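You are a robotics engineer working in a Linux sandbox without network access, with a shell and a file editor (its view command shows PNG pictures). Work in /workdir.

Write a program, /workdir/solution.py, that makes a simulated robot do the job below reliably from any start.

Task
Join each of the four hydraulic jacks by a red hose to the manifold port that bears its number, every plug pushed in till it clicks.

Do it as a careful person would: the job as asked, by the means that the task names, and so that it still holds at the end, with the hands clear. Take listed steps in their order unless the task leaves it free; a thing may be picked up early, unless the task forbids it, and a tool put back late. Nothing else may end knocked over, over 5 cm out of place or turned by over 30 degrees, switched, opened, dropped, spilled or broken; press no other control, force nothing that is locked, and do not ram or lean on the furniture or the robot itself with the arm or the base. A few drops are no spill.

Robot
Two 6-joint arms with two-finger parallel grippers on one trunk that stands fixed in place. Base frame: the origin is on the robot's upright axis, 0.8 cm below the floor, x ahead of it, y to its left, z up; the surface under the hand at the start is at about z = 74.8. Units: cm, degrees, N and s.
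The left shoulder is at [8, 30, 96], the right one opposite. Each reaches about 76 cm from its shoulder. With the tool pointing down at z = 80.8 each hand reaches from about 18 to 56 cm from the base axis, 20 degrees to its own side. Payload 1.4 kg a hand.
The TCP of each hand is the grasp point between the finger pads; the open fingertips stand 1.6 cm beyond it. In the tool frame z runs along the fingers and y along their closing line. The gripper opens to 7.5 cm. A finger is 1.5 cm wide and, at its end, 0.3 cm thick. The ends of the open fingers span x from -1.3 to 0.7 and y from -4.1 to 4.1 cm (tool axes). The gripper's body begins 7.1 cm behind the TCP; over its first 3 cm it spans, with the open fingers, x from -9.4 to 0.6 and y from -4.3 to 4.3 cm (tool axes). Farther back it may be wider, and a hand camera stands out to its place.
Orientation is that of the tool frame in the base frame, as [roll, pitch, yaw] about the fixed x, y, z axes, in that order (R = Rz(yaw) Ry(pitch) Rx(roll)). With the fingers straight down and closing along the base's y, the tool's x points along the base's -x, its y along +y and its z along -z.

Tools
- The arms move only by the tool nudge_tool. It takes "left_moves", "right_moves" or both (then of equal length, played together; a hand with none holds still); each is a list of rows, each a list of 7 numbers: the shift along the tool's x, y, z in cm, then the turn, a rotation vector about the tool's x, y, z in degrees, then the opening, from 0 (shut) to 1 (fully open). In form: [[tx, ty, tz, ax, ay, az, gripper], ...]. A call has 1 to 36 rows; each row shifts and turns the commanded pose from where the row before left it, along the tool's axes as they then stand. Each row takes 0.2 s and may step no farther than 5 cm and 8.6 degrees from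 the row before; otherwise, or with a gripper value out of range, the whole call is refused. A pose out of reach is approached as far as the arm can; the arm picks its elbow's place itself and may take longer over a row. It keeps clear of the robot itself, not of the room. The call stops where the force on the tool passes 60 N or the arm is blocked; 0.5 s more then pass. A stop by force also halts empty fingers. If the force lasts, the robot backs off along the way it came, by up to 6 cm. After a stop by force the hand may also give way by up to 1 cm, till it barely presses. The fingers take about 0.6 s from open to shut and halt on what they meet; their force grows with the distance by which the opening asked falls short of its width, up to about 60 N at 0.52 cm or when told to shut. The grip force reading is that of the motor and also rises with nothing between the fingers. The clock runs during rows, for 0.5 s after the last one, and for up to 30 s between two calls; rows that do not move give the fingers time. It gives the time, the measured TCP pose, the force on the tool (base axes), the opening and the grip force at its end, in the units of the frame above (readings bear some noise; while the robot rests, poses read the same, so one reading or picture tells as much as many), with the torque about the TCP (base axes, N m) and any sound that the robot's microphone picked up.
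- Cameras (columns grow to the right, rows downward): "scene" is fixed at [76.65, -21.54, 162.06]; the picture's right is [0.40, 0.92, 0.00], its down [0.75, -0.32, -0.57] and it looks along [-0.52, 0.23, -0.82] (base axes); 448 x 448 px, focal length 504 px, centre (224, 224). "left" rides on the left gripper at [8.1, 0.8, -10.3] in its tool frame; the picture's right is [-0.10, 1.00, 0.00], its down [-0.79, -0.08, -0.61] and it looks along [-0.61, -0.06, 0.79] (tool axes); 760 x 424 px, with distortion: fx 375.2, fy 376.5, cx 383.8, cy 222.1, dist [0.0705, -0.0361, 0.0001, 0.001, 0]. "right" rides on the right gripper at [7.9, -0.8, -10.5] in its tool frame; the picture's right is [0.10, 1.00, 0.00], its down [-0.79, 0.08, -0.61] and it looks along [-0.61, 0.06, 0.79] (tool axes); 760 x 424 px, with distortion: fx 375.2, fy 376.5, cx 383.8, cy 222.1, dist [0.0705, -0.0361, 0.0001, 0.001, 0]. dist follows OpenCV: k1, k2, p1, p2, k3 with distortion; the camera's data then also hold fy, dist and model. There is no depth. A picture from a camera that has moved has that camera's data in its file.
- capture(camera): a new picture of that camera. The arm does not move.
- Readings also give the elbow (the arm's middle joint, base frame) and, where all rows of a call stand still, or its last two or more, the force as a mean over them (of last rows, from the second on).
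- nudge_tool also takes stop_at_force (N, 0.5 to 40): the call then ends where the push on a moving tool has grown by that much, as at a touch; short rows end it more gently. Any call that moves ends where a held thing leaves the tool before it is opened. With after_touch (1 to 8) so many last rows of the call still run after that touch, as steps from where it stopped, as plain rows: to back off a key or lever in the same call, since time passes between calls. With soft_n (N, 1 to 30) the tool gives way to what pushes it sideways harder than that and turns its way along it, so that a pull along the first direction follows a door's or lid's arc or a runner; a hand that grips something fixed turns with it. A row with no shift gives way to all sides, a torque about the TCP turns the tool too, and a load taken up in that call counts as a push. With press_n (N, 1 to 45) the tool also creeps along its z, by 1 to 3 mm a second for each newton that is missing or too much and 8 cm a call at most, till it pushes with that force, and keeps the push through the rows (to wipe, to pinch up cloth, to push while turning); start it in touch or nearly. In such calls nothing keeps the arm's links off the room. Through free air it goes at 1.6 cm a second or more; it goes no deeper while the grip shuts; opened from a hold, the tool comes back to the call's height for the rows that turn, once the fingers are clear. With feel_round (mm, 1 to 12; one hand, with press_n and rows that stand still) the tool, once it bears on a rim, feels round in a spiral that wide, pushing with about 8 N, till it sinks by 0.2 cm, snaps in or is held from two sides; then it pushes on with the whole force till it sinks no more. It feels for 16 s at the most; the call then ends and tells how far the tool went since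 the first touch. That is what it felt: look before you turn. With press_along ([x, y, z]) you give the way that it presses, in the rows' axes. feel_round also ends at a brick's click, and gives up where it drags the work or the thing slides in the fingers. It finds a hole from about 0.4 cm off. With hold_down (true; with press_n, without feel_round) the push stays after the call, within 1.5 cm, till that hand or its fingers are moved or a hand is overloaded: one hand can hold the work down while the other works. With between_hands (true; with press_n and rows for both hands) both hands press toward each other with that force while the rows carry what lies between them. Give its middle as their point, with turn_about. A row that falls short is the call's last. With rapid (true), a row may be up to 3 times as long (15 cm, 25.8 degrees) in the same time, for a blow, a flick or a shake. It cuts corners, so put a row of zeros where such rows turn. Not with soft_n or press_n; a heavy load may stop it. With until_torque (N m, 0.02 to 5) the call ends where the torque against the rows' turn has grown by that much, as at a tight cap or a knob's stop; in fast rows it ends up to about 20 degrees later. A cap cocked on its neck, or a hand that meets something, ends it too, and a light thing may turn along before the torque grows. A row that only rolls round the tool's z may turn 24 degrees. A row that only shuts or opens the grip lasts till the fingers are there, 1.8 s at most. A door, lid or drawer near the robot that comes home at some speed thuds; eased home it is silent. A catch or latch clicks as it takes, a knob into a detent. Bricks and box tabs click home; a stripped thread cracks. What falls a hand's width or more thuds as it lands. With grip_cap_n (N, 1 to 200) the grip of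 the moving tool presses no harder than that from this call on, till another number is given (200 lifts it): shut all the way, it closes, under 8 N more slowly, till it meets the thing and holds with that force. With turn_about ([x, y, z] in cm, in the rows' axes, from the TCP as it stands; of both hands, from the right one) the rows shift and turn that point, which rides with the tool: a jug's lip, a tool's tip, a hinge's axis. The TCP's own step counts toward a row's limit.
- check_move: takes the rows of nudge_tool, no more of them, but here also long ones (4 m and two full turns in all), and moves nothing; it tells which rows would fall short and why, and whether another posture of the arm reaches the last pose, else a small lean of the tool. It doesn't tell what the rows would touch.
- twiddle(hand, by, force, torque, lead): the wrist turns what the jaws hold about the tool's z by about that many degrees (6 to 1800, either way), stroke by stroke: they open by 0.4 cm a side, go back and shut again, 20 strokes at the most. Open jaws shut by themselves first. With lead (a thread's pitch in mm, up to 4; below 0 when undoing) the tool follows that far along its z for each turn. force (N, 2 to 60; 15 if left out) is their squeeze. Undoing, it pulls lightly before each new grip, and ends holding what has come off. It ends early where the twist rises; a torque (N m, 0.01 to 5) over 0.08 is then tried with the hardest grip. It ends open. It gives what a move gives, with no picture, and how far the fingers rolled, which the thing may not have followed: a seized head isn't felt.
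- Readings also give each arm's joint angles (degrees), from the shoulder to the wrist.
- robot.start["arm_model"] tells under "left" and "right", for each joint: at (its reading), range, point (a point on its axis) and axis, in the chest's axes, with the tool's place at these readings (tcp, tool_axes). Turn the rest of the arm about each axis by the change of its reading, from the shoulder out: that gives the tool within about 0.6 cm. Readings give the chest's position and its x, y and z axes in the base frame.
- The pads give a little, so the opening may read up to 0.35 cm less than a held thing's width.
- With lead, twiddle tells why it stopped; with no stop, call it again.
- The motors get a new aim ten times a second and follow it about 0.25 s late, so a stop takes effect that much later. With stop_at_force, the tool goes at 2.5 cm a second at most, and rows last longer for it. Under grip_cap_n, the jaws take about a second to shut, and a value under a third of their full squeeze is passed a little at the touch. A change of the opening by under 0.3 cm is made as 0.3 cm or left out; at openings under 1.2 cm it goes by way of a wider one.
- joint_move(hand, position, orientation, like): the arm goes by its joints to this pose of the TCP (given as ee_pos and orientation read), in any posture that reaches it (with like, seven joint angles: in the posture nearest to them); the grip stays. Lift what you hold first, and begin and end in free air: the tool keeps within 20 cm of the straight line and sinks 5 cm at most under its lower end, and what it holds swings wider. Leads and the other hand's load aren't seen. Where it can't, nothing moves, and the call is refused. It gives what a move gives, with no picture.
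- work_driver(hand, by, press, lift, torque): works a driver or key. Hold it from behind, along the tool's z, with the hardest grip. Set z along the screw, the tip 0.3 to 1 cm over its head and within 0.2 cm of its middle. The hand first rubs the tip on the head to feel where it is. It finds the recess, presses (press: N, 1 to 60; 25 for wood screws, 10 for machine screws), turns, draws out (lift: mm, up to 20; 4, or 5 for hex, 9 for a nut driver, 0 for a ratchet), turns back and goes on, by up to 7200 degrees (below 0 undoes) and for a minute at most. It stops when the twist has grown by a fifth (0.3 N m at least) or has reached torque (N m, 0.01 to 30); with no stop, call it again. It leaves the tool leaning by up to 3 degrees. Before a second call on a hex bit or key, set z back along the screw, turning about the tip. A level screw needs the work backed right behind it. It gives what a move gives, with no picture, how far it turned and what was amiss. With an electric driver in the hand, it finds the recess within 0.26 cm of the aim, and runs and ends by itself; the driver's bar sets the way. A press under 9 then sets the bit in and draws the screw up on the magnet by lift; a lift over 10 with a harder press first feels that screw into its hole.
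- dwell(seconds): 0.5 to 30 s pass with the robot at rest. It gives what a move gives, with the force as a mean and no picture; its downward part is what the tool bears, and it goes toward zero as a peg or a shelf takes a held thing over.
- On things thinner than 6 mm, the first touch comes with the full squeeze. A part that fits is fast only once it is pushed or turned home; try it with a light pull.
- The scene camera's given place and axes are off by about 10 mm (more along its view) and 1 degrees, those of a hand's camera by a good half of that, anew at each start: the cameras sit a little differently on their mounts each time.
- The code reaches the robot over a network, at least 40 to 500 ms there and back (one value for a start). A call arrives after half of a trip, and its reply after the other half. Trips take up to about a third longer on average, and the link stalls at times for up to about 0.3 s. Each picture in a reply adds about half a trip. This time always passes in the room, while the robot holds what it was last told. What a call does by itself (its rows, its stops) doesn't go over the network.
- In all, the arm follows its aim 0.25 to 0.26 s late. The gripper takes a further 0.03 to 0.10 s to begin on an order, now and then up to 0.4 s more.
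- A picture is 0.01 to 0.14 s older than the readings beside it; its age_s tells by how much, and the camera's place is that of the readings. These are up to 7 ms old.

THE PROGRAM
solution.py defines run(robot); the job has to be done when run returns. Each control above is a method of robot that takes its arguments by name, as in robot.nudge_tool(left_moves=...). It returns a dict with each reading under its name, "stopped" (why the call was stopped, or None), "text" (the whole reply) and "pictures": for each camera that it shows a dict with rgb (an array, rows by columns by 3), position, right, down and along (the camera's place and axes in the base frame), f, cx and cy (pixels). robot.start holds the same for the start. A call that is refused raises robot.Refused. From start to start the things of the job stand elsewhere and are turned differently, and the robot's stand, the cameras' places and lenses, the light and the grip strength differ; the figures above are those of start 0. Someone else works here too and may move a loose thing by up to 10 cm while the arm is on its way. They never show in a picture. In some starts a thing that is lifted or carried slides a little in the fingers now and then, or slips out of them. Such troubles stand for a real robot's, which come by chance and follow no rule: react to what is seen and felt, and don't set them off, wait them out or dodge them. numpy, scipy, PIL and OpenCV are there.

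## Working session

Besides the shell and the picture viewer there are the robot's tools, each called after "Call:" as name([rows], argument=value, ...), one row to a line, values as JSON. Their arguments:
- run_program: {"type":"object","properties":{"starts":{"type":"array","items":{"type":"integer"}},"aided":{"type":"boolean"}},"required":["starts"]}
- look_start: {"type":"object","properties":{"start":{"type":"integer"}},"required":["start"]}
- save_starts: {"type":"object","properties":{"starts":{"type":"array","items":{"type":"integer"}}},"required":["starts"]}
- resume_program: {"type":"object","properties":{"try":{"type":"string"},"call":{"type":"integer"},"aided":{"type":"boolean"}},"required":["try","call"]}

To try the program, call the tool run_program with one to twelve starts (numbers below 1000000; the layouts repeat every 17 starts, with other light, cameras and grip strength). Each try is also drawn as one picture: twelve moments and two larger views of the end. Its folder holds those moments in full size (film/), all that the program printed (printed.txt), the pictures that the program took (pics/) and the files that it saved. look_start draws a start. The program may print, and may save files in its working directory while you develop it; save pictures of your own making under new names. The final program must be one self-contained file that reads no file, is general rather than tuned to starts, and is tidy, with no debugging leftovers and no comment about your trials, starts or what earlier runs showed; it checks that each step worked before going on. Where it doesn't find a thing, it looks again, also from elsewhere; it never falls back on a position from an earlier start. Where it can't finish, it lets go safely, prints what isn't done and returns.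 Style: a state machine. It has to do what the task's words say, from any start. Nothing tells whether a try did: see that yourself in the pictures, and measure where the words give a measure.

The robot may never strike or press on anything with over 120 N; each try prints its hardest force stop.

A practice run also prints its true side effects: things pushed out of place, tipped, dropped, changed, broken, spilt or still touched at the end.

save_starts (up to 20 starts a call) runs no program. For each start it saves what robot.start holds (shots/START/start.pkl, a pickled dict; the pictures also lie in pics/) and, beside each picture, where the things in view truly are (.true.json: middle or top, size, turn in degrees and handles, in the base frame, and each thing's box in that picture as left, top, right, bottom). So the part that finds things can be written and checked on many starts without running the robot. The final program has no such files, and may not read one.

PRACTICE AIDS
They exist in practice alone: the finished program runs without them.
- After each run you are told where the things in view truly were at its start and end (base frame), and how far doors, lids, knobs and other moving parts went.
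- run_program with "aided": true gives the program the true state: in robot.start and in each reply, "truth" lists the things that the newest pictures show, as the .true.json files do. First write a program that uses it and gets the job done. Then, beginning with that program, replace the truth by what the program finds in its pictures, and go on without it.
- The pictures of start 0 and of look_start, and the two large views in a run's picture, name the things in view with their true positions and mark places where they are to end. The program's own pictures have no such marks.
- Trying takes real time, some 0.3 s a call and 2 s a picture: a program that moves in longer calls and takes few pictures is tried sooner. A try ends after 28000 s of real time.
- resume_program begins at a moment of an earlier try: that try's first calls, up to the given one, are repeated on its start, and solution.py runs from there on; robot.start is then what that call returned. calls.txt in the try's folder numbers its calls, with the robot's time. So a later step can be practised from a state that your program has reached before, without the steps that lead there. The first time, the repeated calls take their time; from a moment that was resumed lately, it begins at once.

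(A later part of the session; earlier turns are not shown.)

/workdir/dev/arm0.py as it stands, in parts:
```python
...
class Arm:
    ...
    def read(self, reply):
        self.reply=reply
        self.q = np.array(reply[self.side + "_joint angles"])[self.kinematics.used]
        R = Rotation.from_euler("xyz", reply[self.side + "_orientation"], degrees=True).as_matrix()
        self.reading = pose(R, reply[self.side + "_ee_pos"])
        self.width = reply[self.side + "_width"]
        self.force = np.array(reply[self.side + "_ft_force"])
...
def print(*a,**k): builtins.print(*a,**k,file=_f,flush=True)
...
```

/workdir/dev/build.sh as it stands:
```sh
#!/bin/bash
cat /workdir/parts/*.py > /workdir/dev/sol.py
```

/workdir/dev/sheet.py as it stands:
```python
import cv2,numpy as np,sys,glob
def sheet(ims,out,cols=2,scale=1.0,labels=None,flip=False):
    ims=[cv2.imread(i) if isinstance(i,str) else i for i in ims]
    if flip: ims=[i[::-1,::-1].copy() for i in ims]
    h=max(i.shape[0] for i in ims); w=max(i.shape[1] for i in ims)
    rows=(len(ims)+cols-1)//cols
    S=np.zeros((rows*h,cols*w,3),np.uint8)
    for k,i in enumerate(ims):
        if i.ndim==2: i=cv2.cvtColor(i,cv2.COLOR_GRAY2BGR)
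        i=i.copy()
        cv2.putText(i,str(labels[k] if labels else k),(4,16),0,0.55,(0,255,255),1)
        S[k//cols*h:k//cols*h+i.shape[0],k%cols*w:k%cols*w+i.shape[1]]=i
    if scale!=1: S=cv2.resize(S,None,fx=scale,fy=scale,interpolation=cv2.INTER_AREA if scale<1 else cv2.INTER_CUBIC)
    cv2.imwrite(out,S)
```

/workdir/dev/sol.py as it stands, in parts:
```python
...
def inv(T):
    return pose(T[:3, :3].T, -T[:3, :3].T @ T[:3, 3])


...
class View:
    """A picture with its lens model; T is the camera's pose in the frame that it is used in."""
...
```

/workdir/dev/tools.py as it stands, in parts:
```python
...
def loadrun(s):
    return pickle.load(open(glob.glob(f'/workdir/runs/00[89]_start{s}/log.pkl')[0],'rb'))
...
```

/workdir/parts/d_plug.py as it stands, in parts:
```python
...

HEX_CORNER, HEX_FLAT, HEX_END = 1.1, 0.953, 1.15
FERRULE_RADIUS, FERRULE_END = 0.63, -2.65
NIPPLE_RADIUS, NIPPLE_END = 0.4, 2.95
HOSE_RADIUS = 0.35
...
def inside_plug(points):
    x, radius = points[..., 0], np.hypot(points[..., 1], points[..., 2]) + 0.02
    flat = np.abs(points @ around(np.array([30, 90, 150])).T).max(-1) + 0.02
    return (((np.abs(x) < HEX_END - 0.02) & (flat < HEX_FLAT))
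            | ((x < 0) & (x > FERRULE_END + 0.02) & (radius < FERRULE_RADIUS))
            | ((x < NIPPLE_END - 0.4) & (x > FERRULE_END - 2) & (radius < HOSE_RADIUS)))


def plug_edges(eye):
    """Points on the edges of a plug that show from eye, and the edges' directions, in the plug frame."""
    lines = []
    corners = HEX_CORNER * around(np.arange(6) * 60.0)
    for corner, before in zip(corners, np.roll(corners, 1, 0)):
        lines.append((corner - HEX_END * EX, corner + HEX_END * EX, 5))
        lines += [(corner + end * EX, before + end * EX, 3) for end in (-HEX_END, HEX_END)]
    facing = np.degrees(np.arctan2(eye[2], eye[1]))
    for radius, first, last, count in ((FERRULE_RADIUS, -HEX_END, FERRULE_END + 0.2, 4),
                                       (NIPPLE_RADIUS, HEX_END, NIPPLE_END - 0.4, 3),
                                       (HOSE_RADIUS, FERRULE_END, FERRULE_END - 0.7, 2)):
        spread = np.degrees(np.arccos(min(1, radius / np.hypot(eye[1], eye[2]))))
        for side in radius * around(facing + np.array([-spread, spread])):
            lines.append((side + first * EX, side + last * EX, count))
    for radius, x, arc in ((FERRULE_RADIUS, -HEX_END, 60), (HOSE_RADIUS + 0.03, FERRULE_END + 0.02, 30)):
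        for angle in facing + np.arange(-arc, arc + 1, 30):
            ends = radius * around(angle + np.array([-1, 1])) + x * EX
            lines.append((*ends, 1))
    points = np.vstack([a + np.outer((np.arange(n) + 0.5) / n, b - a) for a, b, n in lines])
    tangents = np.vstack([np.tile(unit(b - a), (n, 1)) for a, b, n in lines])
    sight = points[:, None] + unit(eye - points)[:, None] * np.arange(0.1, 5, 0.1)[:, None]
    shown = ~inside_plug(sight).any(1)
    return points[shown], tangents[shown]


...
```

```bash
cd /workdir; python3 - <<'EOF'
s=open('parts/d_plug.py').read()
s=s.replace("HEX_CORNER, HEX_FLAT, HEX_END = 1.1, 0.953, 1.15","HEX_CORNER, HEX_FLAT, HEX_END = 1.118, 0.968, 1.195")
s=s.replace("FERRULE_RADIUS, FERRULE_END = 0.63, -2.65","FERRULE_RADIUS, FERRULE_END = 0.64, -2.75")
s=s.replace("NIPPLE_RADIUS, NIPPLE_END = 0.4, 2.95","NIPPLE_RADIUS, NIPPLE_END = 0.4, 2.75")
s=s.replace("(NIPPLE_RADIUS, HEX_END, NIPPLE_END - 0.4, 3)","(NIPPLE_RADIUS, HEX_END, NIPPLE_END - 0.2, 3)").replace("(x < NIPPLE_END - 0.4)","(x < NIPPLE_END - 0.2)")
open('parts/d_plug.py','w').write(s)
EOF
dev/build.sh; python3 -c "
import sys; sys.path.insert(0,'dev')
from tools import *
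ims=[]
for s,side,(x,y) in ((16,'left',(540,230)),(16,'right',(250,260)),(14,'right',(70,280)),(14,'left',(380,290)),(6,'left',(400,270)),(0,'right',(300,250))):
    st,L=loadrun(s)
    a,b=[e for e in L if e['tag'].startswith('survey') and e['side']==side]
    print(s,side,b['q']-a['q'],(inv(View(a['pic']).given)@View(b['pic']).given)[:3,3])
    im=np.asarray(a['pic']['rgb'])[::-1,::-1,::-1][y:y+134,x:x+134]
    ims.append(cv2.resize(im,None,fx=4,fy=4,interpolation=cv2.INTER_CUBIC))
sheet(ims,'v/a.png',3,1)
"
```

```text
16 left [ 0.  -0.3  0.2  0.  -0.1  0.2] [ 0.03 -0.08 -0.09]
16 right [ 0.  -0.3  0.2  0.  -0.1  0. ] [-0.03 -0.06 -0.11]
14 right [ 0.  -0.1  0.3  0.  -0.2  0. ] [-0.03 -0.07 -0.06]
14 left [ 0.1 -0.1  0.1  0.  -0.3  0.1] [-0.02 -0.03 -0.06]
6 left [-0.1 -0.1  0.2  0.1 -0.2 -0.1] [ 0.05 -0.01 -0.06]
0 right [-0.1 -0.3  0.2  0.  -0.2  0. ] [-0.05 -0.07 -0.07]
```

View /workdir/v/a.png

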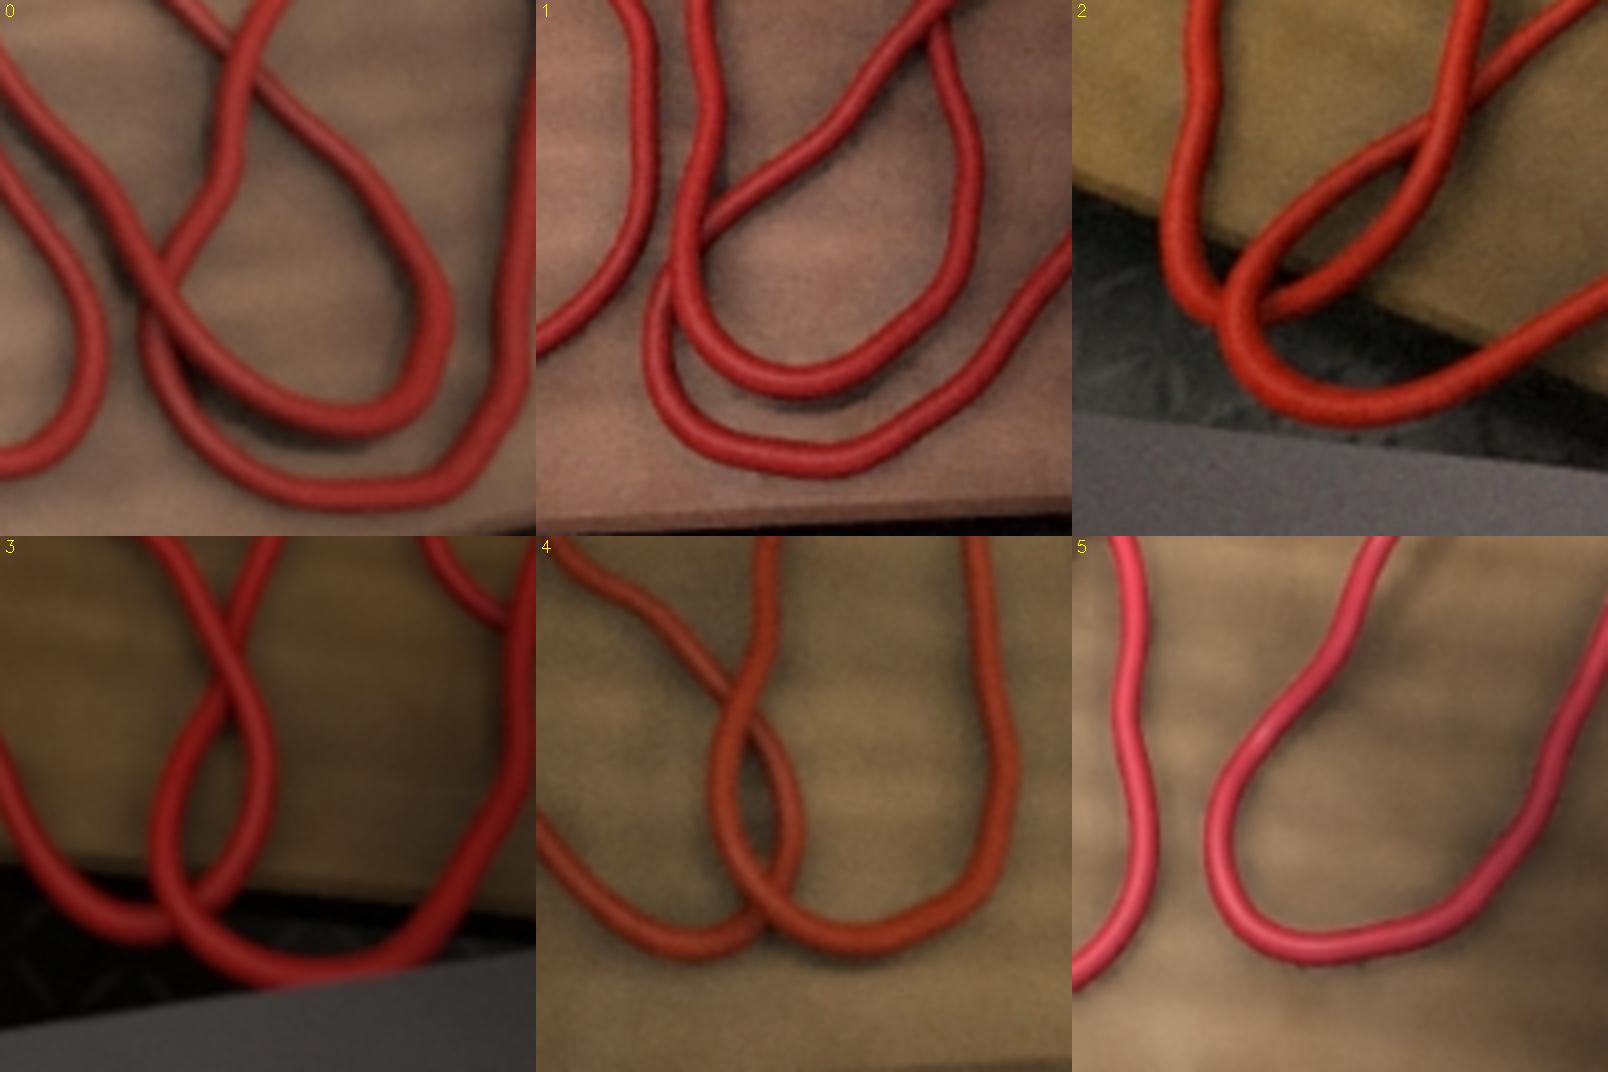

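```bash
cd /workdir; ls; ls dev parts runs | head -120; cat parts/a_geometry.py parts/b_rig.py
```

```text
dev
parts
pics
runs
shots
solution.py
start0
v
dev:
__pycache__
arm0.py
ba.pkl
base.py
build.sh
cam.py
digits.py
exp_push.py
fing0.py
fing1.py
fing2.py
kin.py
obs.pkl
recon.py
recon2.py
recon3.py
sheet.py
sol.py
t_col.py
t_dims.py
t_dims2.py
t_ext.py
t_held.py
t_reach.py
t_rig.py
t_scale.py
t_stiff.py
tools.py

parts:
a_geometry.py
b_rig.py
c_model.py
d_plug.py

runs:
002_start0
003_start0
004_start0
004_start11
004_start12
004_start2
004_start3
005_start0
006_start0
007_start0
008_start0
008_start1
008_start2
008_start3
008_start4
008_start5
008_start6
008_start7
008_start8
009_start10
009_start11
009_start12
009_start13
009_start14
009_start15
009_start16
009_start9
010_start0
010_start12
import itertools

import cv2
import numpy as np
from scipy import ndimage
from scipy.optimize import linear_sum_assignment
from scipy.spatial.transform import Rotation

# ---------------------------------------------------------------- geometry

EX, EY, EZ = np.eye(3)


def rot(vector):
    """Rotation matrix of a rotation vector in degrees."""
    return cv2.Rodrigues(np.radians(np.asarray(vector, float)))[0]


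def rotvec(matrix):
    return Rotation.from_matrix(matrix).as_rotvec(degrees=True)


def pose(rotation=None, position=(0, 0, 0)):
    T = np.eye(4)
    if rotation is not None:
        T[:3, :3] = rotation
    T[:3, 3] = position
    return T


def twist(values):
    """Pose of a shift (three values, cm) and a turn (three values, degrees)."""
    return pose(rot(values[3:6]), values[:3])


def inv(T):
    return pose(T[:3, :3].T, -T[:3, :3].T @ T[:3, 3])


def apply(T, points):
    return np.asarray(points, float) @ T[:3, :3].T + T[:3, 3]


def shifted(T, shift):
    return pose(T[:3, :3], T[:3, 3] + shift)


def unit(v):
    v = np.asarray(v, float)
    return v / np.maximum(np.linalg.norm(v, axis=-1, keepdims=True), 1e-12)


def wrap(angle):
    return (angle + 180) % 360 - 180


def hand_axes(tilt, yaw=0.0, lean=0.0):
    """Fingers down, tipped forward by tilt, leaned sideways by lean, heading along yaw."""
    return rot(EZ * yaw) @ rot(EX * lean) @ rot(-EY * tilt) @ np.diag([-1.0, 1.0, -1.0])


def robust_fit(residuals, x0, prior_mean, prior_info, scale, rounds=6):
    """Gauss-Newton fit with Cauchy weights and a Gaussian prior; gives the estimate and its information."""
    x = np.array(x0, float)
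    for _ in range(rounds):
        r = residuals(x)
        J = np.stack([(residuals(x + step) - r) / 1e-3 for step in np.eye(len(x)) * 1e-3], -1)
        w = 1 / (1 + (r / scale) ** 2)
        info = J.T @ (J * w[:, None]) + prior_info
        step = np.linalg.solve(info, J.T @ (w * r) + prior_info @ (x - prior_mean))
        x = x - step
        if np.abs(step).max() < 2e-3:
            break
    return x, info


class View:
    """A picture with its lens model; T is the camera's pose in the frame that it is used in."""

    def __init__(self, picture):
        self.rgb = np.asarray(picture["rgb"], np.uint8)
        axes = np.array([picture["right"], picture["down"], picture["along"]], float).T
        self.given = pose(Rotation.from_matrix(axes).as_matrix(), picture["position"])
        self.T = self.given
        self.K = np.array([[picture["f"], 0, picture["cx"]],
                           [0, picture.get("fy", picture["f"]), picture["cy"]], [0, 0, 1]], float)
        self.dist = np.array(picture.get("dist", np.zeros(5)), float)
        self.size = np.array(self.rgb.shape[1::-1])
        self.clear = np.ones(self.rgb.shape[:2], np.uint8)

    def project(self, points, T=None):
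        T = self.T if T is None else T
        q = (np.asarray(points, float) - T[:3, 3]) @ T[:3, :3]
        depth = np.maximum(q[..., 2], 0.05)
        x, y = q[..., 0] / depth, q[..., 1] / depth
        k1, k2, p1, p2, k3 = self.dist
        r2 = np.minimum(x * x + y * y, 2.0)
        k = 1 + r2 * (k1 + r2 * (k2 + r2 * k3))
        u = x * k + 2 * p1 * x * y + p2 * (r2 + 2 * x * x)
        v = y * k + 2 * p2 * x * y + p1 * (r2 + 2 * y * y)
        return np.stack([u * self.K[0, 0] + self.K[0, 2], v * self.K[1, 1] + self.K[1, 2]], -1)

    def rays(self, pixels):
        flat = cv2.undistortPoints(np.asarray(pixels, float).reshape(-1, 1, 2), self.K, self.dist).reshape(-1, 2)
        return unit(np.c_[flat, np.ones(len(flat))] @ self.T[:3, :3].T)

    def sees(self, pixels, margin=0):
        """Whether pixels lie in the picture and are not behind the fingers."""
        inside = np.all((pixels >= margin) & (pixels <= self.size - 1 - margin), -1)
        at = np.clip(np.rint(pixels), 0, self.size - 1).astype(int)
        return inside & (self.clear[at[..., 1], at[..., 0]] > 0)


def sample(image, pixels):
    """Bilinear samples of an image at an array of pixel positions of any shape."""
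    flat = np.asarray(pixels, np.float32).reshape(-1, 2)
    count = len(flat)
    flat = np.concatenate([flat, np.zeros((-count % 1024, 2), np.float32)]).reshape(-1, 1024, 2)
    values = cv2.remap(image, flat, None, cv2.INTER_LINEAR, borderMode=cv2.BORDER_REPLICATE)
    return values.reshape((-1,) + image.shape[2:])[:count].reshape(pixels.shape[:-1] + image.shape[2:])


# ---------------------------------------------------------------- the rig
# Rig frame: origin midway along the line of the socket mouths, x into the sockets, y to the left, z up.

TABLE_Z = -4.8
SOCKET_Y = np.array([25.0, 16.0, 6.9, 2.3, -2.3, -6.9, -16.0, -25.0])
IS_JACK = np.abs(SOCKET_Y) > 10
MOUTHS = np.outer(SOCKET_Y, EY)
LABELS = MOUTHS + np.where(IS_JACK[:, None], [1.8, 0, 2.72], [3.25, 0, 2.95])
LABEL_SIZE = np.where(IS_JACK, 2.35, 2.23)
GLYPHS = """
.....+##+..... ..-++##++-.... ....++##++-... .......+##+...
...-+####-.... .-#######+-... ..-########-.. ......-####-..
..-######-.... .+##+--+##+... ..+##+--+##+.. ......+####-..
..+#--+##-.... -##+...-##+... .-##+...-###.. .....+#####-..
..--..+##-.... ----....+#+... ..---....###.. ....-##-+##-..
......+##-.... .......-##+... ........-##+.. ....+#+.+##-..
......+##-.... .......+##-... .....---###-.. ...+##..+##-..
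......+##-.... .....-+##+.... .....+###+-... ..-##-..+##-..
......+##-.... ....-###+..... .....+####+... ..+#+...+##-..
......+##-.... ...-###+...... .......-+##+.. .+##....+##-..
......+##-.... ..-###-....... .........+##-. .###++++###+-.
......+##-.... .-###-........ .--+-....+##-. -############-
......+##-.... -###-......... .+##+....###-. .+++++++###++.
..----###----. +###+----+-... .-###+--+###.. ........+##-..
.-+#########+. +##########-.. ..-########-.. ........+##-..
.-+#########+. +#########+... ...-++###+-... ........+##-..
"""


def label_template(number, size, scale):
    """A white label with its number and a little of the darker ground, at scale pixels to the cm."""
    rows = [line.split()[number - 1] for line in GLYPHS.split("\n") if line]
    card = np.full((26, 26), 0.1, np.float32)
    card[2:24, 2:24] = 1
    left = 7 if number == 2 else 6
    card[5:21, left:left + 14] = [[1 - 0.3 * ".-+#".index(c) for c in row] for row in rows]
    side = 2 * int(0.59 * size * scale) + 1
    grid = (np.indices((side, side))[::-1].transpose(1, 2, 0) - side // 2) * 22 / (size * scale) + 12.5
    return cv2.GaussianBlur(sample(card, grid), (0, 0), 0.6)


def mouth_template(scale):
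    """The dark bore in a socket's steel face."""
    half = int(0.72 * scale)
    radius = np.hypot(*(np.indices((2 * half + 1,) * 2) - half)) / scale
    return np.clip((radius - 0.45) * scale / 1.5 + 0.5, 0, 1).astype(np.float32)


def front_grid(centre, half_width, half_height, scale):
    """Points of an upright patch that faces the robot."""
    across = np.arange(-int(half_width * scale), int(half_width * scale) + 1) / scale
    down = np.arange(-int(half_height * scale), int(half_height * scale) + 1) / scale
    return np.asarray(centre) - across[None, :, None] * EY - down[:, None, None] * EZ


def match_patch(view, image, centre, templates, reach, scale):
    """Looks for upright templates within reach of a point; gives the best pixel and each template's score."""
    half = templates[0].shape[0] // 2
    grid = front_grid(centre, (half + 0.5) / scale + reach, (half + 0.5) / scale + reach, scale)
    pixels = view.project(grid)
    patch = sample(image, pixels)
    maps = [cv2.matchTemplate(patch, t, cv2.TM_CCOEFF_NORMED) for t in templates]
    scores = np.array([m.max() for m in maps])
    best = maps[int(scores.argmax())]
    row, col = np.unravel_index(best.argmax(), best.shape)
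    if not (0 < row < best.shape[0] - 1 and 0 < col < best.shape[1] - 1):
        return None, scores * 0
    if not view.sees(pixels[row + 2:row + 2 * half - 1, col + 2:col + 2 * half - 1], 1).all():
        return None, scores * 0
    peak = [0.5 * (a - c) / min(a - 2 * b + c, -1e-6)
            for a, b, c in (best[row, col - 1:col + 2], best[row - 1:row + 2, col])]
    return view.project(grid[row + half, col + half] - (peak[0] * EY + peak[1] * EZ) / scale), scores


def rig_marks(view, reach, plugged=()):
    """Finds labels and empty bores near where view.T puts them.

    Gives their rig points, their pixels and, by socket, how well each number fits its label."""
    scale = 14
    colour = view.rgb.astype(np.float32)
    blue, grey = cv2.GaussianBlur(colour[..., 2], (0, 0), 0.6), cv2.GaussianBlur(colour.mean(2), (0, 0), 0.6)
    points, pixels, readings = [], [], {}
    for socket in range(8):
        to_camera = view.T[:3, 3] - LABELS[socket]
        if -to_camera[0] < 0.35 * np.linalg.norm(to_camera) or not view.sees(view.project(LABELS[socket]), -40):
            continue
        numbers = [label_template(n, LABEL_SIZE[socket], scale) for n in (1, 2, 3, 4)]
        pixel, scores = match_patch(view, blue, LABELS[socket], numbers, reach, scale)
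        if scores.max() > 0.72:
            points.append(LABELS[socket])
            pixels.append(pixel)
            readings[socket] = scores
        if socket not in plugged:
            pixel, scores = match_patch(view, grey, MOUTHS[socket], [mouth_template(scale)], min(reach, 0.8), scale)
            if scores.max() > 0.72:
                points.append(MOUTHS[socket])
                pixels.append(pixel)
    return np.reshape(points, (-1, 3)), np.reshape(pixels, (-1, 2)), readings


def search_rig(view, ahead):
    """Searches a whole picture for the row of labels, with no guess but that it is about so far ahead.

    view.T is in the base frame. Gives rig points and their pixels, or None."""
    scale = 8
    blue = cv2.GaussianBlur(view.rgb[..., 2].astype(np.float32), (0, 0), 0.6)
    grid = front_grid([ahead, 0, 82], 50, 17, scale)
    pixels = view.project(grid)
    patch = sample(blue, pixels)
    score = np.zeros(patch.shape, np.float32)
    for size, number in itertools.product((1.7, 2.0, 2.3, 2.65, 3.05), (1, 2, 3, 4)):
        template = label_template(number, size, scale)
        half = template.shape[0] // 2
        inner = score[half:-half, half:-half]
        np.maximum(inner, cv2.matchTemplate(patch, template, cv2.TM_CCOEFF_NORMED), out=inner)
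    peaks = (score == ndimage.maximum_filter(score, 13)) & (score > 0.6) & view.sees(pixels, 4)
    order = np.argsort(-score[peaks])[:12]
    spots, worth = pixels[peaks][order], score[peaks][order]
    if len(spots) < 3:
        return None
    rays = view.rays(spots)
    level = view.T[:3, 3] + rays * ((82 - view.T[2, 3]) / np.minimum(rays[:, 2], -0.05))[:, None]
    best, best_pairs = 0, None
    for (a, b), (i, j) in itertools.product(itertools.permutations(range(len(spots)), 2),
                                            itertools.combinations(range(8), 2)):
        seen, model = (level[a] - level[b])[:2], (LABELS[i] - LABELS[j])[:2]
        stretch = complex(*seen) / complex(*model)
        middle = complex(*level[a, :2]) - stretch * complex(*LABELS[i, :2])
        if not (0.75 < abs(stretch) < 1.3 and abs(np.angle(stretch, deg=True)) < 35 and abs(middle.imag) < 22):
            continue
        expected = middle + stretch * (LABELS[:, 0] + 1j * LABELS[:, 1])
        gaps = np.abs(expected[:, None] - (level[:, 0] + 1j * level[:, 1]))
        pairs = [(k, gaps[k].argmin()) for k in range(8) if gaps[k].min() < 1.3]
        total = sum(worth[n] * (1 - 0.3 * gaps[k, n]) for k, n in pairs)
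        if total > best:
            best, best_pairs = total, pairs
    if best_pairs is None or len(best_pairs) < 5:
        return None
    return LABELS[[k for k, _ in best_pairs]], spots[[n for _, n in best_pairs]]
```

```bash
cd /workdir; cat parts/c_model.py parts/d_plug.py
```

```text
# ---------------------------------------------------------------- arm model and its calibration

FULL_WIDTH = 7.5
# A finger's outline as its camera sees it: tool x, distance outward from the pad, tool z.
FINGER = np.array([[0.62, 2.06, -4.33], [0.61, 0.75, -1.16], [0.61, 0.26, 1.61], [0.52, 0, 1.6], [-0.5, 0, 1.56],
                   [-3.9, 0.05, -2.1]])


def on_finger(points, side, width):
    return (np.asarray(points, float) + EY * width / 2) * [1, side, 1]


def finger_edges(width):
    """Points on both fingers' outlines and the outlines' directions there, in the tool frame."""
    points, tangents = [], []
    for side in (-1, 1):
        corners = on_finger(FINGER, side, width)
        for a, b, count in zip(corners, corners[1:], (8, 8, 2, 3, 12)):
            points.append(a + np.outer((np.arange(count) + 0.5) / count, b - a))
            tangents.append(np.tile(side * unit(b - a), (count, 1)))
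    return np.vstack(points), np.vstack(tangents)


def edge_normals(view, points, tangents, T=None):
    pixels = view.project(points, T)
    along = unit(view.project(points + 0.02 * tangents, T) - pixels)
    return pixels, np.stack([-along[..., 1], along[..., 0]], -1)


def mask_fingers(view, seat, width, margin):
    """Marks the part of a hand's picture that its own gripper hides."""
    root = [0.5, 0, -7.5]
    faces = ([[0.5, 2.6, -7.5], [0.5, 2.6, -5.3], *FINGER[:4], root], [*FINGER[3:], [-9, 0, -5.5], [-9, 0, -7.5], root],
             [[0.5, 2.6, -5.9], [0.5, -3.7, -5.9], [0.5, -3.7, -7.5], [0.5, 2.6, -7.5]])
    hidden = np.zeros_like(view.clear)
    for side, face in itertools.product((-1, 1), faces):
        corners = on_finger(face, side, width)
        rim = np.vstack([np.linspace(a, b, 6) for a, b in zip(corners, np.roll(corners, -1, 0))])
        cv2.fillPoly(hidden, [np.rint(view.project(rim, seat)).astype(np.int32)], 1)
    view.clear = 1 - cv2.dilate(hidden, cv2.getStructuringElement(cv2.MORPH_ELLIPSE, (2 * margin + 1,) * 2))


class Kinematics:
    """The arm as its readings describe it, in the base frame."""

    def __init__(self, start, side):
        model = start["arm_model"][side]
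        self.used = [i for i, axis in enumerate(model["axis"]) if np.linalg.norm(axis) > 0.5]
        chest = pose(np.array(start["chest axes"]).T, start["chest position"])
        self.home = np.array(model["at"])[self.used]
        self.limits = np.array(model["range"])[self.used]
        self.points = apply(chest, np.array(model["point"])[self.used])
        self.axes = unit(np.array(model["axis"])[self.used] @ chest[:3, :3].T)
        self.tool = chest @ pose(Rotation.from_matrix(np.array(model["tool_axes"]).T).as_matrix(), model["tcp"])

    def forward(self, q):
        """The tool's pose, and the joints' points and axes."""
        T = np.eye(4)
        points, axes = [], []
        for point, axis, angle in zip(self.points, self.axes, q - self.home):
            points.append(apply(T, point))
            axes.append(T[:3, :3] @ axis)
            R = rot(axis * angle)
            T = T @ pose(R, point - R @ point)
        return T @ self.tool, np.array(points), np.array(axes)

    def inverse(self, target, q):
        """Joint angles for a pose, and by how many degrees they stay inside their ranges."""
        q = np.array(q, float)
        for _ in range(40):
            T, points, axes = self.forward(q)
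            error = np.r_[target[:3, 3] - T[:3, 3], 20 * np.radians(rotvec(target[:3, :3] @ T[:3, :3].T))]
            if np.linalg.norm(error) < 0.01:
                return q, min((q - self.limits[:, 0]).min(), (self.limits[:, 1] - q).min())
            J = np.vstack([np.cross(axes, T[:3, 3] - points).T, 20 * axes.T])
            step = np.degrees(np.linalg.solve(J.T @ J + 0.3 * np.eye(len(q)), J.T @ error))
            q += step * min(1, 20 / np.abs(step).max())
        return q, -180.0


class Calibration:
    """What lies between the readings and the truth, kept by a Kalman filter on marks in the pictures.

    State: the base's pose in the rig frame, the joints' offsets, the camera's seat, the joints' present play."""

    BASE, OFFSET, SEAT, PLAY = slice(0, 6), slice(6, 12), slice(12, 18), slice(18, 24)
    PLAY_SPREAD = np.array([0.2, 0.25, 0.25, 0.4, 0.4, 0.4])

    def __init__(self, kinematics):
        self.kinematics = kinematics
        self.x = np.r_[-50, 0, -79.5, np.zeros(21)]
        spread = np.r_[10, 10, 2, 0.3, 0.3, 20, 1, 1.5, 1.5, 2.5, 2.5, 2.5, 0.5, 0.5, 1, [0.5] * 3, self.PLAY_SPREAD]
        self.cov = np.diag(spread ** 2)

    def to_rig(self, q, x=None):
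        """Takes a pose that rides on the hand from the readings' frame to the rig frame."""
        x = self.x if x is None else x
        true = self.kinematics.forward(q + x[self.OFFSET] + x[self.PLAY])[0]
        return twist(x[self.BASE]) @ true @ inv(self.kinematics.forward(q)[0])

    def camera(self, view, x=None):
        x = self.x if x is None else x
        return self.to_rig(view.q, x) @ view.given @ twist(x[self.SEAT])

    def forget_play(self, keep=0.0):
        self.x[self.PLAY] *= keep
        self.cov[self.PLAY] *= keep
        self.cov[:, self.PLAY] *= keep
        self.cov[self.PLAY, self.PLAY] += np.diag((1 - keep ** 2) * self.PLAY_SPREAD ** 2)

    def fit(self, residuals, start):
        """The state that explains these residuals (in units of their noise), and its covariance."""
        x, prior = start, np.linalg.inv(self.cov)
        for scale in (max(2.5, 2 * np.median(np.abs(residuals(x)))), 2.5):
            x, info = robust_fit(residuals, x, self.x, prior, scale)
        return x, np.linalg.inv(info)

    def observe_rig(self, view, plugged=(), first=None):
        """Sets view.T from the rig's marks and learns from them. Gives the marks' count and the labels' readings."""
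        def misses(x):
            return view.project(points, self.camera(view, x)) - pixels

        x = self.x
        if first is not None:
            points, pixels = first
            x = self.fit(lambda x: misses(x).ravel() / 2, x)[0]
        for reach, noise in ((1.8, 1.2), (0.5, 0.5)):
            view.T = self.camera(view, x)
            points, pixels, readings = rig_marks(view, reach, plugged)
            if len(points) < 2:
                view.T = self.camera(view)
                return 0, {}
            x, cov = self.fit(lambda x: misses(x).ravel() / noise, x)
        self.x, self.cov = x, cov
        view.T = self.camera(view)
        view.marks = points, pixels, np.linalg.norm(misses(x), axis=1)
        return int((np.linalg.norm(misses(x), axis=1) < 2).sum()), readings

    def observe_fingers(self, view, seat, width):
        """Learns the camera's seat from the outline of the open fingers. Tells whether they were made out."""
        grey = cv2.GaussianBlur(view.rgb.astype(np.float32).mean(2), (0, 0), 0.7)
        level = np.log(grey + 20)
        points, tangents = finger_edges(width)
        normals = edge_normals(view, points, tangents, seat)[1]
        shift = np.zeros(3)
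        for span in (2.0, 0.5, 0.12):
            shifts = shift + np.array(list(itertools.product(np.linspace(-span, span, 15), repeat=3)))
            pixels, across = view.project(points - shifts[:, None], seat), normals * max(2, 5 * span)
            contrast = np.clip(sample(level, pixels + across) - sample(level, pixels - across), -0.5, 0.5).mean(1)
            shift = shifts[contrast.argmax()]
        if contrast.max() < 0.25:
            return False
        x = self.x.copy()
        x[self.SEAT] = np.r_[seat[:3, :3].T @ shift, 0, 0, 0]
        for reach in (4, 2):
            pixels, normals = edge_normals(view, points, tangents, seat @ twist(x[self.SEAT]))
            steps = np.arange(-reach, reach + 0.1, 0.25)
            line = pixels[:, None] + normals[:, None] * steps[:, None]
            rise = sample(grey, line + 0.75 * normals[:, None]) - sample(grey, line - 0.75 * normals[:, None])
            found, good = pixels + normals * steps[rise.argmax(1), None], rise.max(1) > 8
            x, cov = self.fit(lambda x: np.sum((view.project(points, seat @ twist(x[self.SEAT])) - found) * normals,
                                               1)[good] / 0.5, x)
        self.x, self.cov = x, cov
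        return True


# ---------------------------------------------------------------- plugs
# Plug frame: origin in the middle of the brass hexagon, x toward the nipple, z square to a flat.

HEX_CORNER, HEX_FLAT, HEX_END = 1.118, 0.968, 1.195
FERRULE_RADIUS, FERRULE_END = 0.64, -2.75
NIPPLE_RADIUS, NIPPLE_END = 0.4, 2.75
HOSE_RADIUS = 0.35


def around(angle):
    """Directions square to a plug's axis."""
    angle = np.radians(angle)
    return np.stack([0 * angle, np.cos(angle), np.sin(angle)], -1)


def inside_plug(points):
    x, radius = points[..., 0], np.hypot(points[..., 1], points[..., 2]) + 0.02
    flat = np.abs(points @ around(np.array([30, 90, 150])).T).max(-1) + 0.02
    return (((np.abs(x) < HEX_END - 0.02) & (flat < HEX_FLAT))
            | ((x < 0) & (x > FERRULE_END + 0.02) & (radius < FERRULE_RADIUS))
            | ((x < NIPPLE_END - 0.2) & (x > FERRULE_END - 2) & (radius < HOSE_RADIUS)))


def plug_edges(eye):
    """Points on the edges of a plug that show from eye, and the edges' directions, in the plug frame."""
    lines = []
    corners = HEX_CORNER * around(np.arange(6) * 60.0)
    for corner, before in zip(corners, np.roll(corners, 1, 0)):
        lines.append((corner - HEX_END * EX, corner + HEX_END * EX, 5))
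        lines += [(corner + end * EX, before + end * EX, 3) for end in (-HEX_END, HEX_END)]
    facing = np.degrees(np.arctan2(eye[2], eye[1]))
    for radius, first, last, count in ((FERRULE_RADIUS, -HEX_END, FERRULE_END + 0.2, 4),
                                       (NIPPLE_RADIUS, HEX_END, NIPPLE_END - 0.2, 3),
                                       (HOSE_RADIUS, FERRULE_END, FERRULE_END - 0.7, 2)):
        spread = np.degrees(np.arccos(min(1, radius / np.hypot(eye[1], eye[2]))))
        for side in radius * around(facing + np.array([-spread, spread])):
            lines.append((side + first * EX, side + last * EX, count))
    for radius, x, arc in ((FERRULE_RADIUS, -HEX_END, 60), (HOSE_RADIUS + 0.03, FERRULE_END + 0.02, 30)):
        for angle in facing + np.arange(-arc, arc + 1, 30):
            ends = radius * around(angle + np.array([-1, 1])) + x * EX
            lines.append((*ends, 1))
    points = np.vstack([a + np.outer((np.arange(n) + 0.5) / n, b - a) for a, b, n in lines])
    tangents = np.vstack([np.tile(unit(b - a), (n, 1)) for a, b, n in lines])
    sight = points[:, None] + unit(eye - points)[:, None] * np.arange(0.1, 5, 0.1)[:, None]
    shown = ~inside_plug(sight).any(1)
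    return points[shown], tangents[shown]


def tones(view):
    """A picture as brightness, red against green and green against blue, all as logarithms."""
    level = np.log(cv2.GaussianBlur(view.rgb.astype(np.float32), (0, 0), 0.6) + 14)
    return np.dstack([level.mean(2), 1.5 * (level[..., 0] - level[..., 1]), 1.5 * (level[..., 1] - level[..., 2])])


def plug_spots(eye):
    """Points on the side of a plug toward eye: a row each on its hose, its ferrule and its hexagon."""
    facing = np.degrees(np.arctan2(eye[2], eye[1]))
    return np.array([[x * EX + radius * around(facing + turn) for x in np.linspace(first, last, 4) for turn in (-40, 40)]
                     for radius, first, last in ((HOSE_RADIUS, FERRULE_END - 0.15, FERRULE_END - 0.8),
                                                 (FERRULE_RADIUS, -HEX_END - 0.15, FERRULE_END + 0.3),
                                                 (HEX_FLAT, 0.15 - HEX_END, HEX_END - 0.15))])


def plug_colours(tone):
    """From the tones at a plug's spots: how much redder its hose and yellower its hexagon is than its ferrule."""
    hose, ferrule, hexagon = np.moveaxis(tone.mean(-2), -2, 0)
    return (hose - ferrule)[..., 1] / 0.8, (hexagon - ferrule)[..., 2] / 0.45


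def moved(points, twists):
    """Points under each of many small motions."""
    turns = Rotation.from_rotvec(twists[:, 3:], degrees=True).as_matrix()
    return np.einsum("nij,pj->npi", turns, points) + twists[:, None, :3]


def search_plug(view, T, spread, count=1200):
    """Moves a plug's pose, within about spread (shifts and turns in its own frame), onto its picture."""
    random = np.random.default_rng(0)
    scale = view.K[0, 0] / np.linalg.norm(T[:3, 3] - view.T[:3, 3])
    mean, cov = np.zeros(6), np.diag(np.square(spread))
    for blur in np.maximum(0.8, scale * np.array([0.12, 0.09, 0.06, 0.04, 0.03])):
        image = cv2.GaussianBlur(view.tone, (0, 0), blur)
        at = T @ twist(mean)
        eye = apply(inv(at), view.T[:3, 3])
        points, tangents = plug_edges(eye)
        pixels, normals = edge_normals(view, apply(at, points), tangents @ at[:3, :3].T)
        shown = view.sees(pixels, 2)
        if shown.sum() < 12:
            break
        twists = random.multivariate_normal(mean, cov, count)
        pixels, across = view.project(apply(T, moved(points[shown], twists))), normals[shown] * blur
        step = np.linalg.norm(sample(image, pixels + across) - sample(image, pixels - across), axis=-1)
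        spots = view.project(apply(T, moved(plug_spots(eye).reshape(-1, 3), twists)))
        red, brass = plug_colours(sample(view.tone, spots).reshape(count, 3, -1, 3))
        score = np.minimum(step / 0.25, 1).mean(1) + 0.15 * red + 0.1 * brass - 0.004 * np.square(twists / spread).sum(1)
        best = twists[np.argsort(-score)[:count // 30]]
        mean, cov = best.mean(0), np.cov(best.T) + 0.08 * cov
    return T @ twist(mean)


def find_edges(view, T, reach):
    """The picture's edges next to those of a plug: its points, the pixels found, their normals, and if found."""
    points, tangents = plug_edges(apply(inv(T), view.T[:3, 3]))
    pixels, normals = edge_normals(view, apply(T, points), tangents @ T[:3, :3].T)
    shown = view.sees(pixels, 3)
    points, pixels, normals = points[shown], pixels[shown], normals[shown]
    if not shown.any():
        return points, pixels, normals, shown[shown]
    offsets = np.arange(-reach - 0.75, reach + 0.8, 0.25)
    along = normals[:, None, None, ::-1] * [1, -1] * np.linspace(-2, 2, 5)[:, None]
    profile = sample(view.tone, (pixels[:, None] + normals[:, None] * offsets[:, None])[:, :, None] + along).mean(2)
    step, offsets = np.linalg.norm(profile[:, 6:] - profile[:, :-6], axis=-1), offsets[3:-3]
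    best = (step * np.exp(-0.3 * (offsets / reach) ** 2)).argmax(1)
    found = (best > 0) & (best < len(offsets) - 1) & (step.max(1) > 0.04)
    return points, pixels + normals * offsets[best, None], normals, found


def fit_plug(view, guess, spread):
    """A plug's pose from its edges, starting at a guess; also how well edges and colours agree, from 0 to 1."""
    spread = np.asarray(spread, float)
    T = search_plug(view, guess, spread)
    offset = inv(guess) @ T
    x = np.r_[offset[:3, 3], rotvec(offset[:3, :3])]
    for reach in (3, 2, 2):
        points, pixels, normals, found = find_edges(view, T, reach)
        if found.sum() < 12:
            return T, 0.0

        def misses(x):
            return np.sum((view.project(apply(guess @ twist(x), points)) - pixels) * normals, 1) / 0.6

        x = robust_fit(lambda x: misses(x)[found], x, np.zeros(6), np.diag(spread ** -2), 1.0)[0]
        T = guess @ twist(x)
    spots = view.project(apply(T, plug_spots(apply(inv(T), view.T[:3, 3]))))
    colours = np.clip(plug_colours(sample(view.tone, spots)), 0, 1)
    view.dbg = np.mean(found & (np.abs(misses(x)) < 1.7)), colours, len(found)
    return T, float(np.mean(found & (np.abs(misses(x)) < 1.7)) * colours.min())
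```

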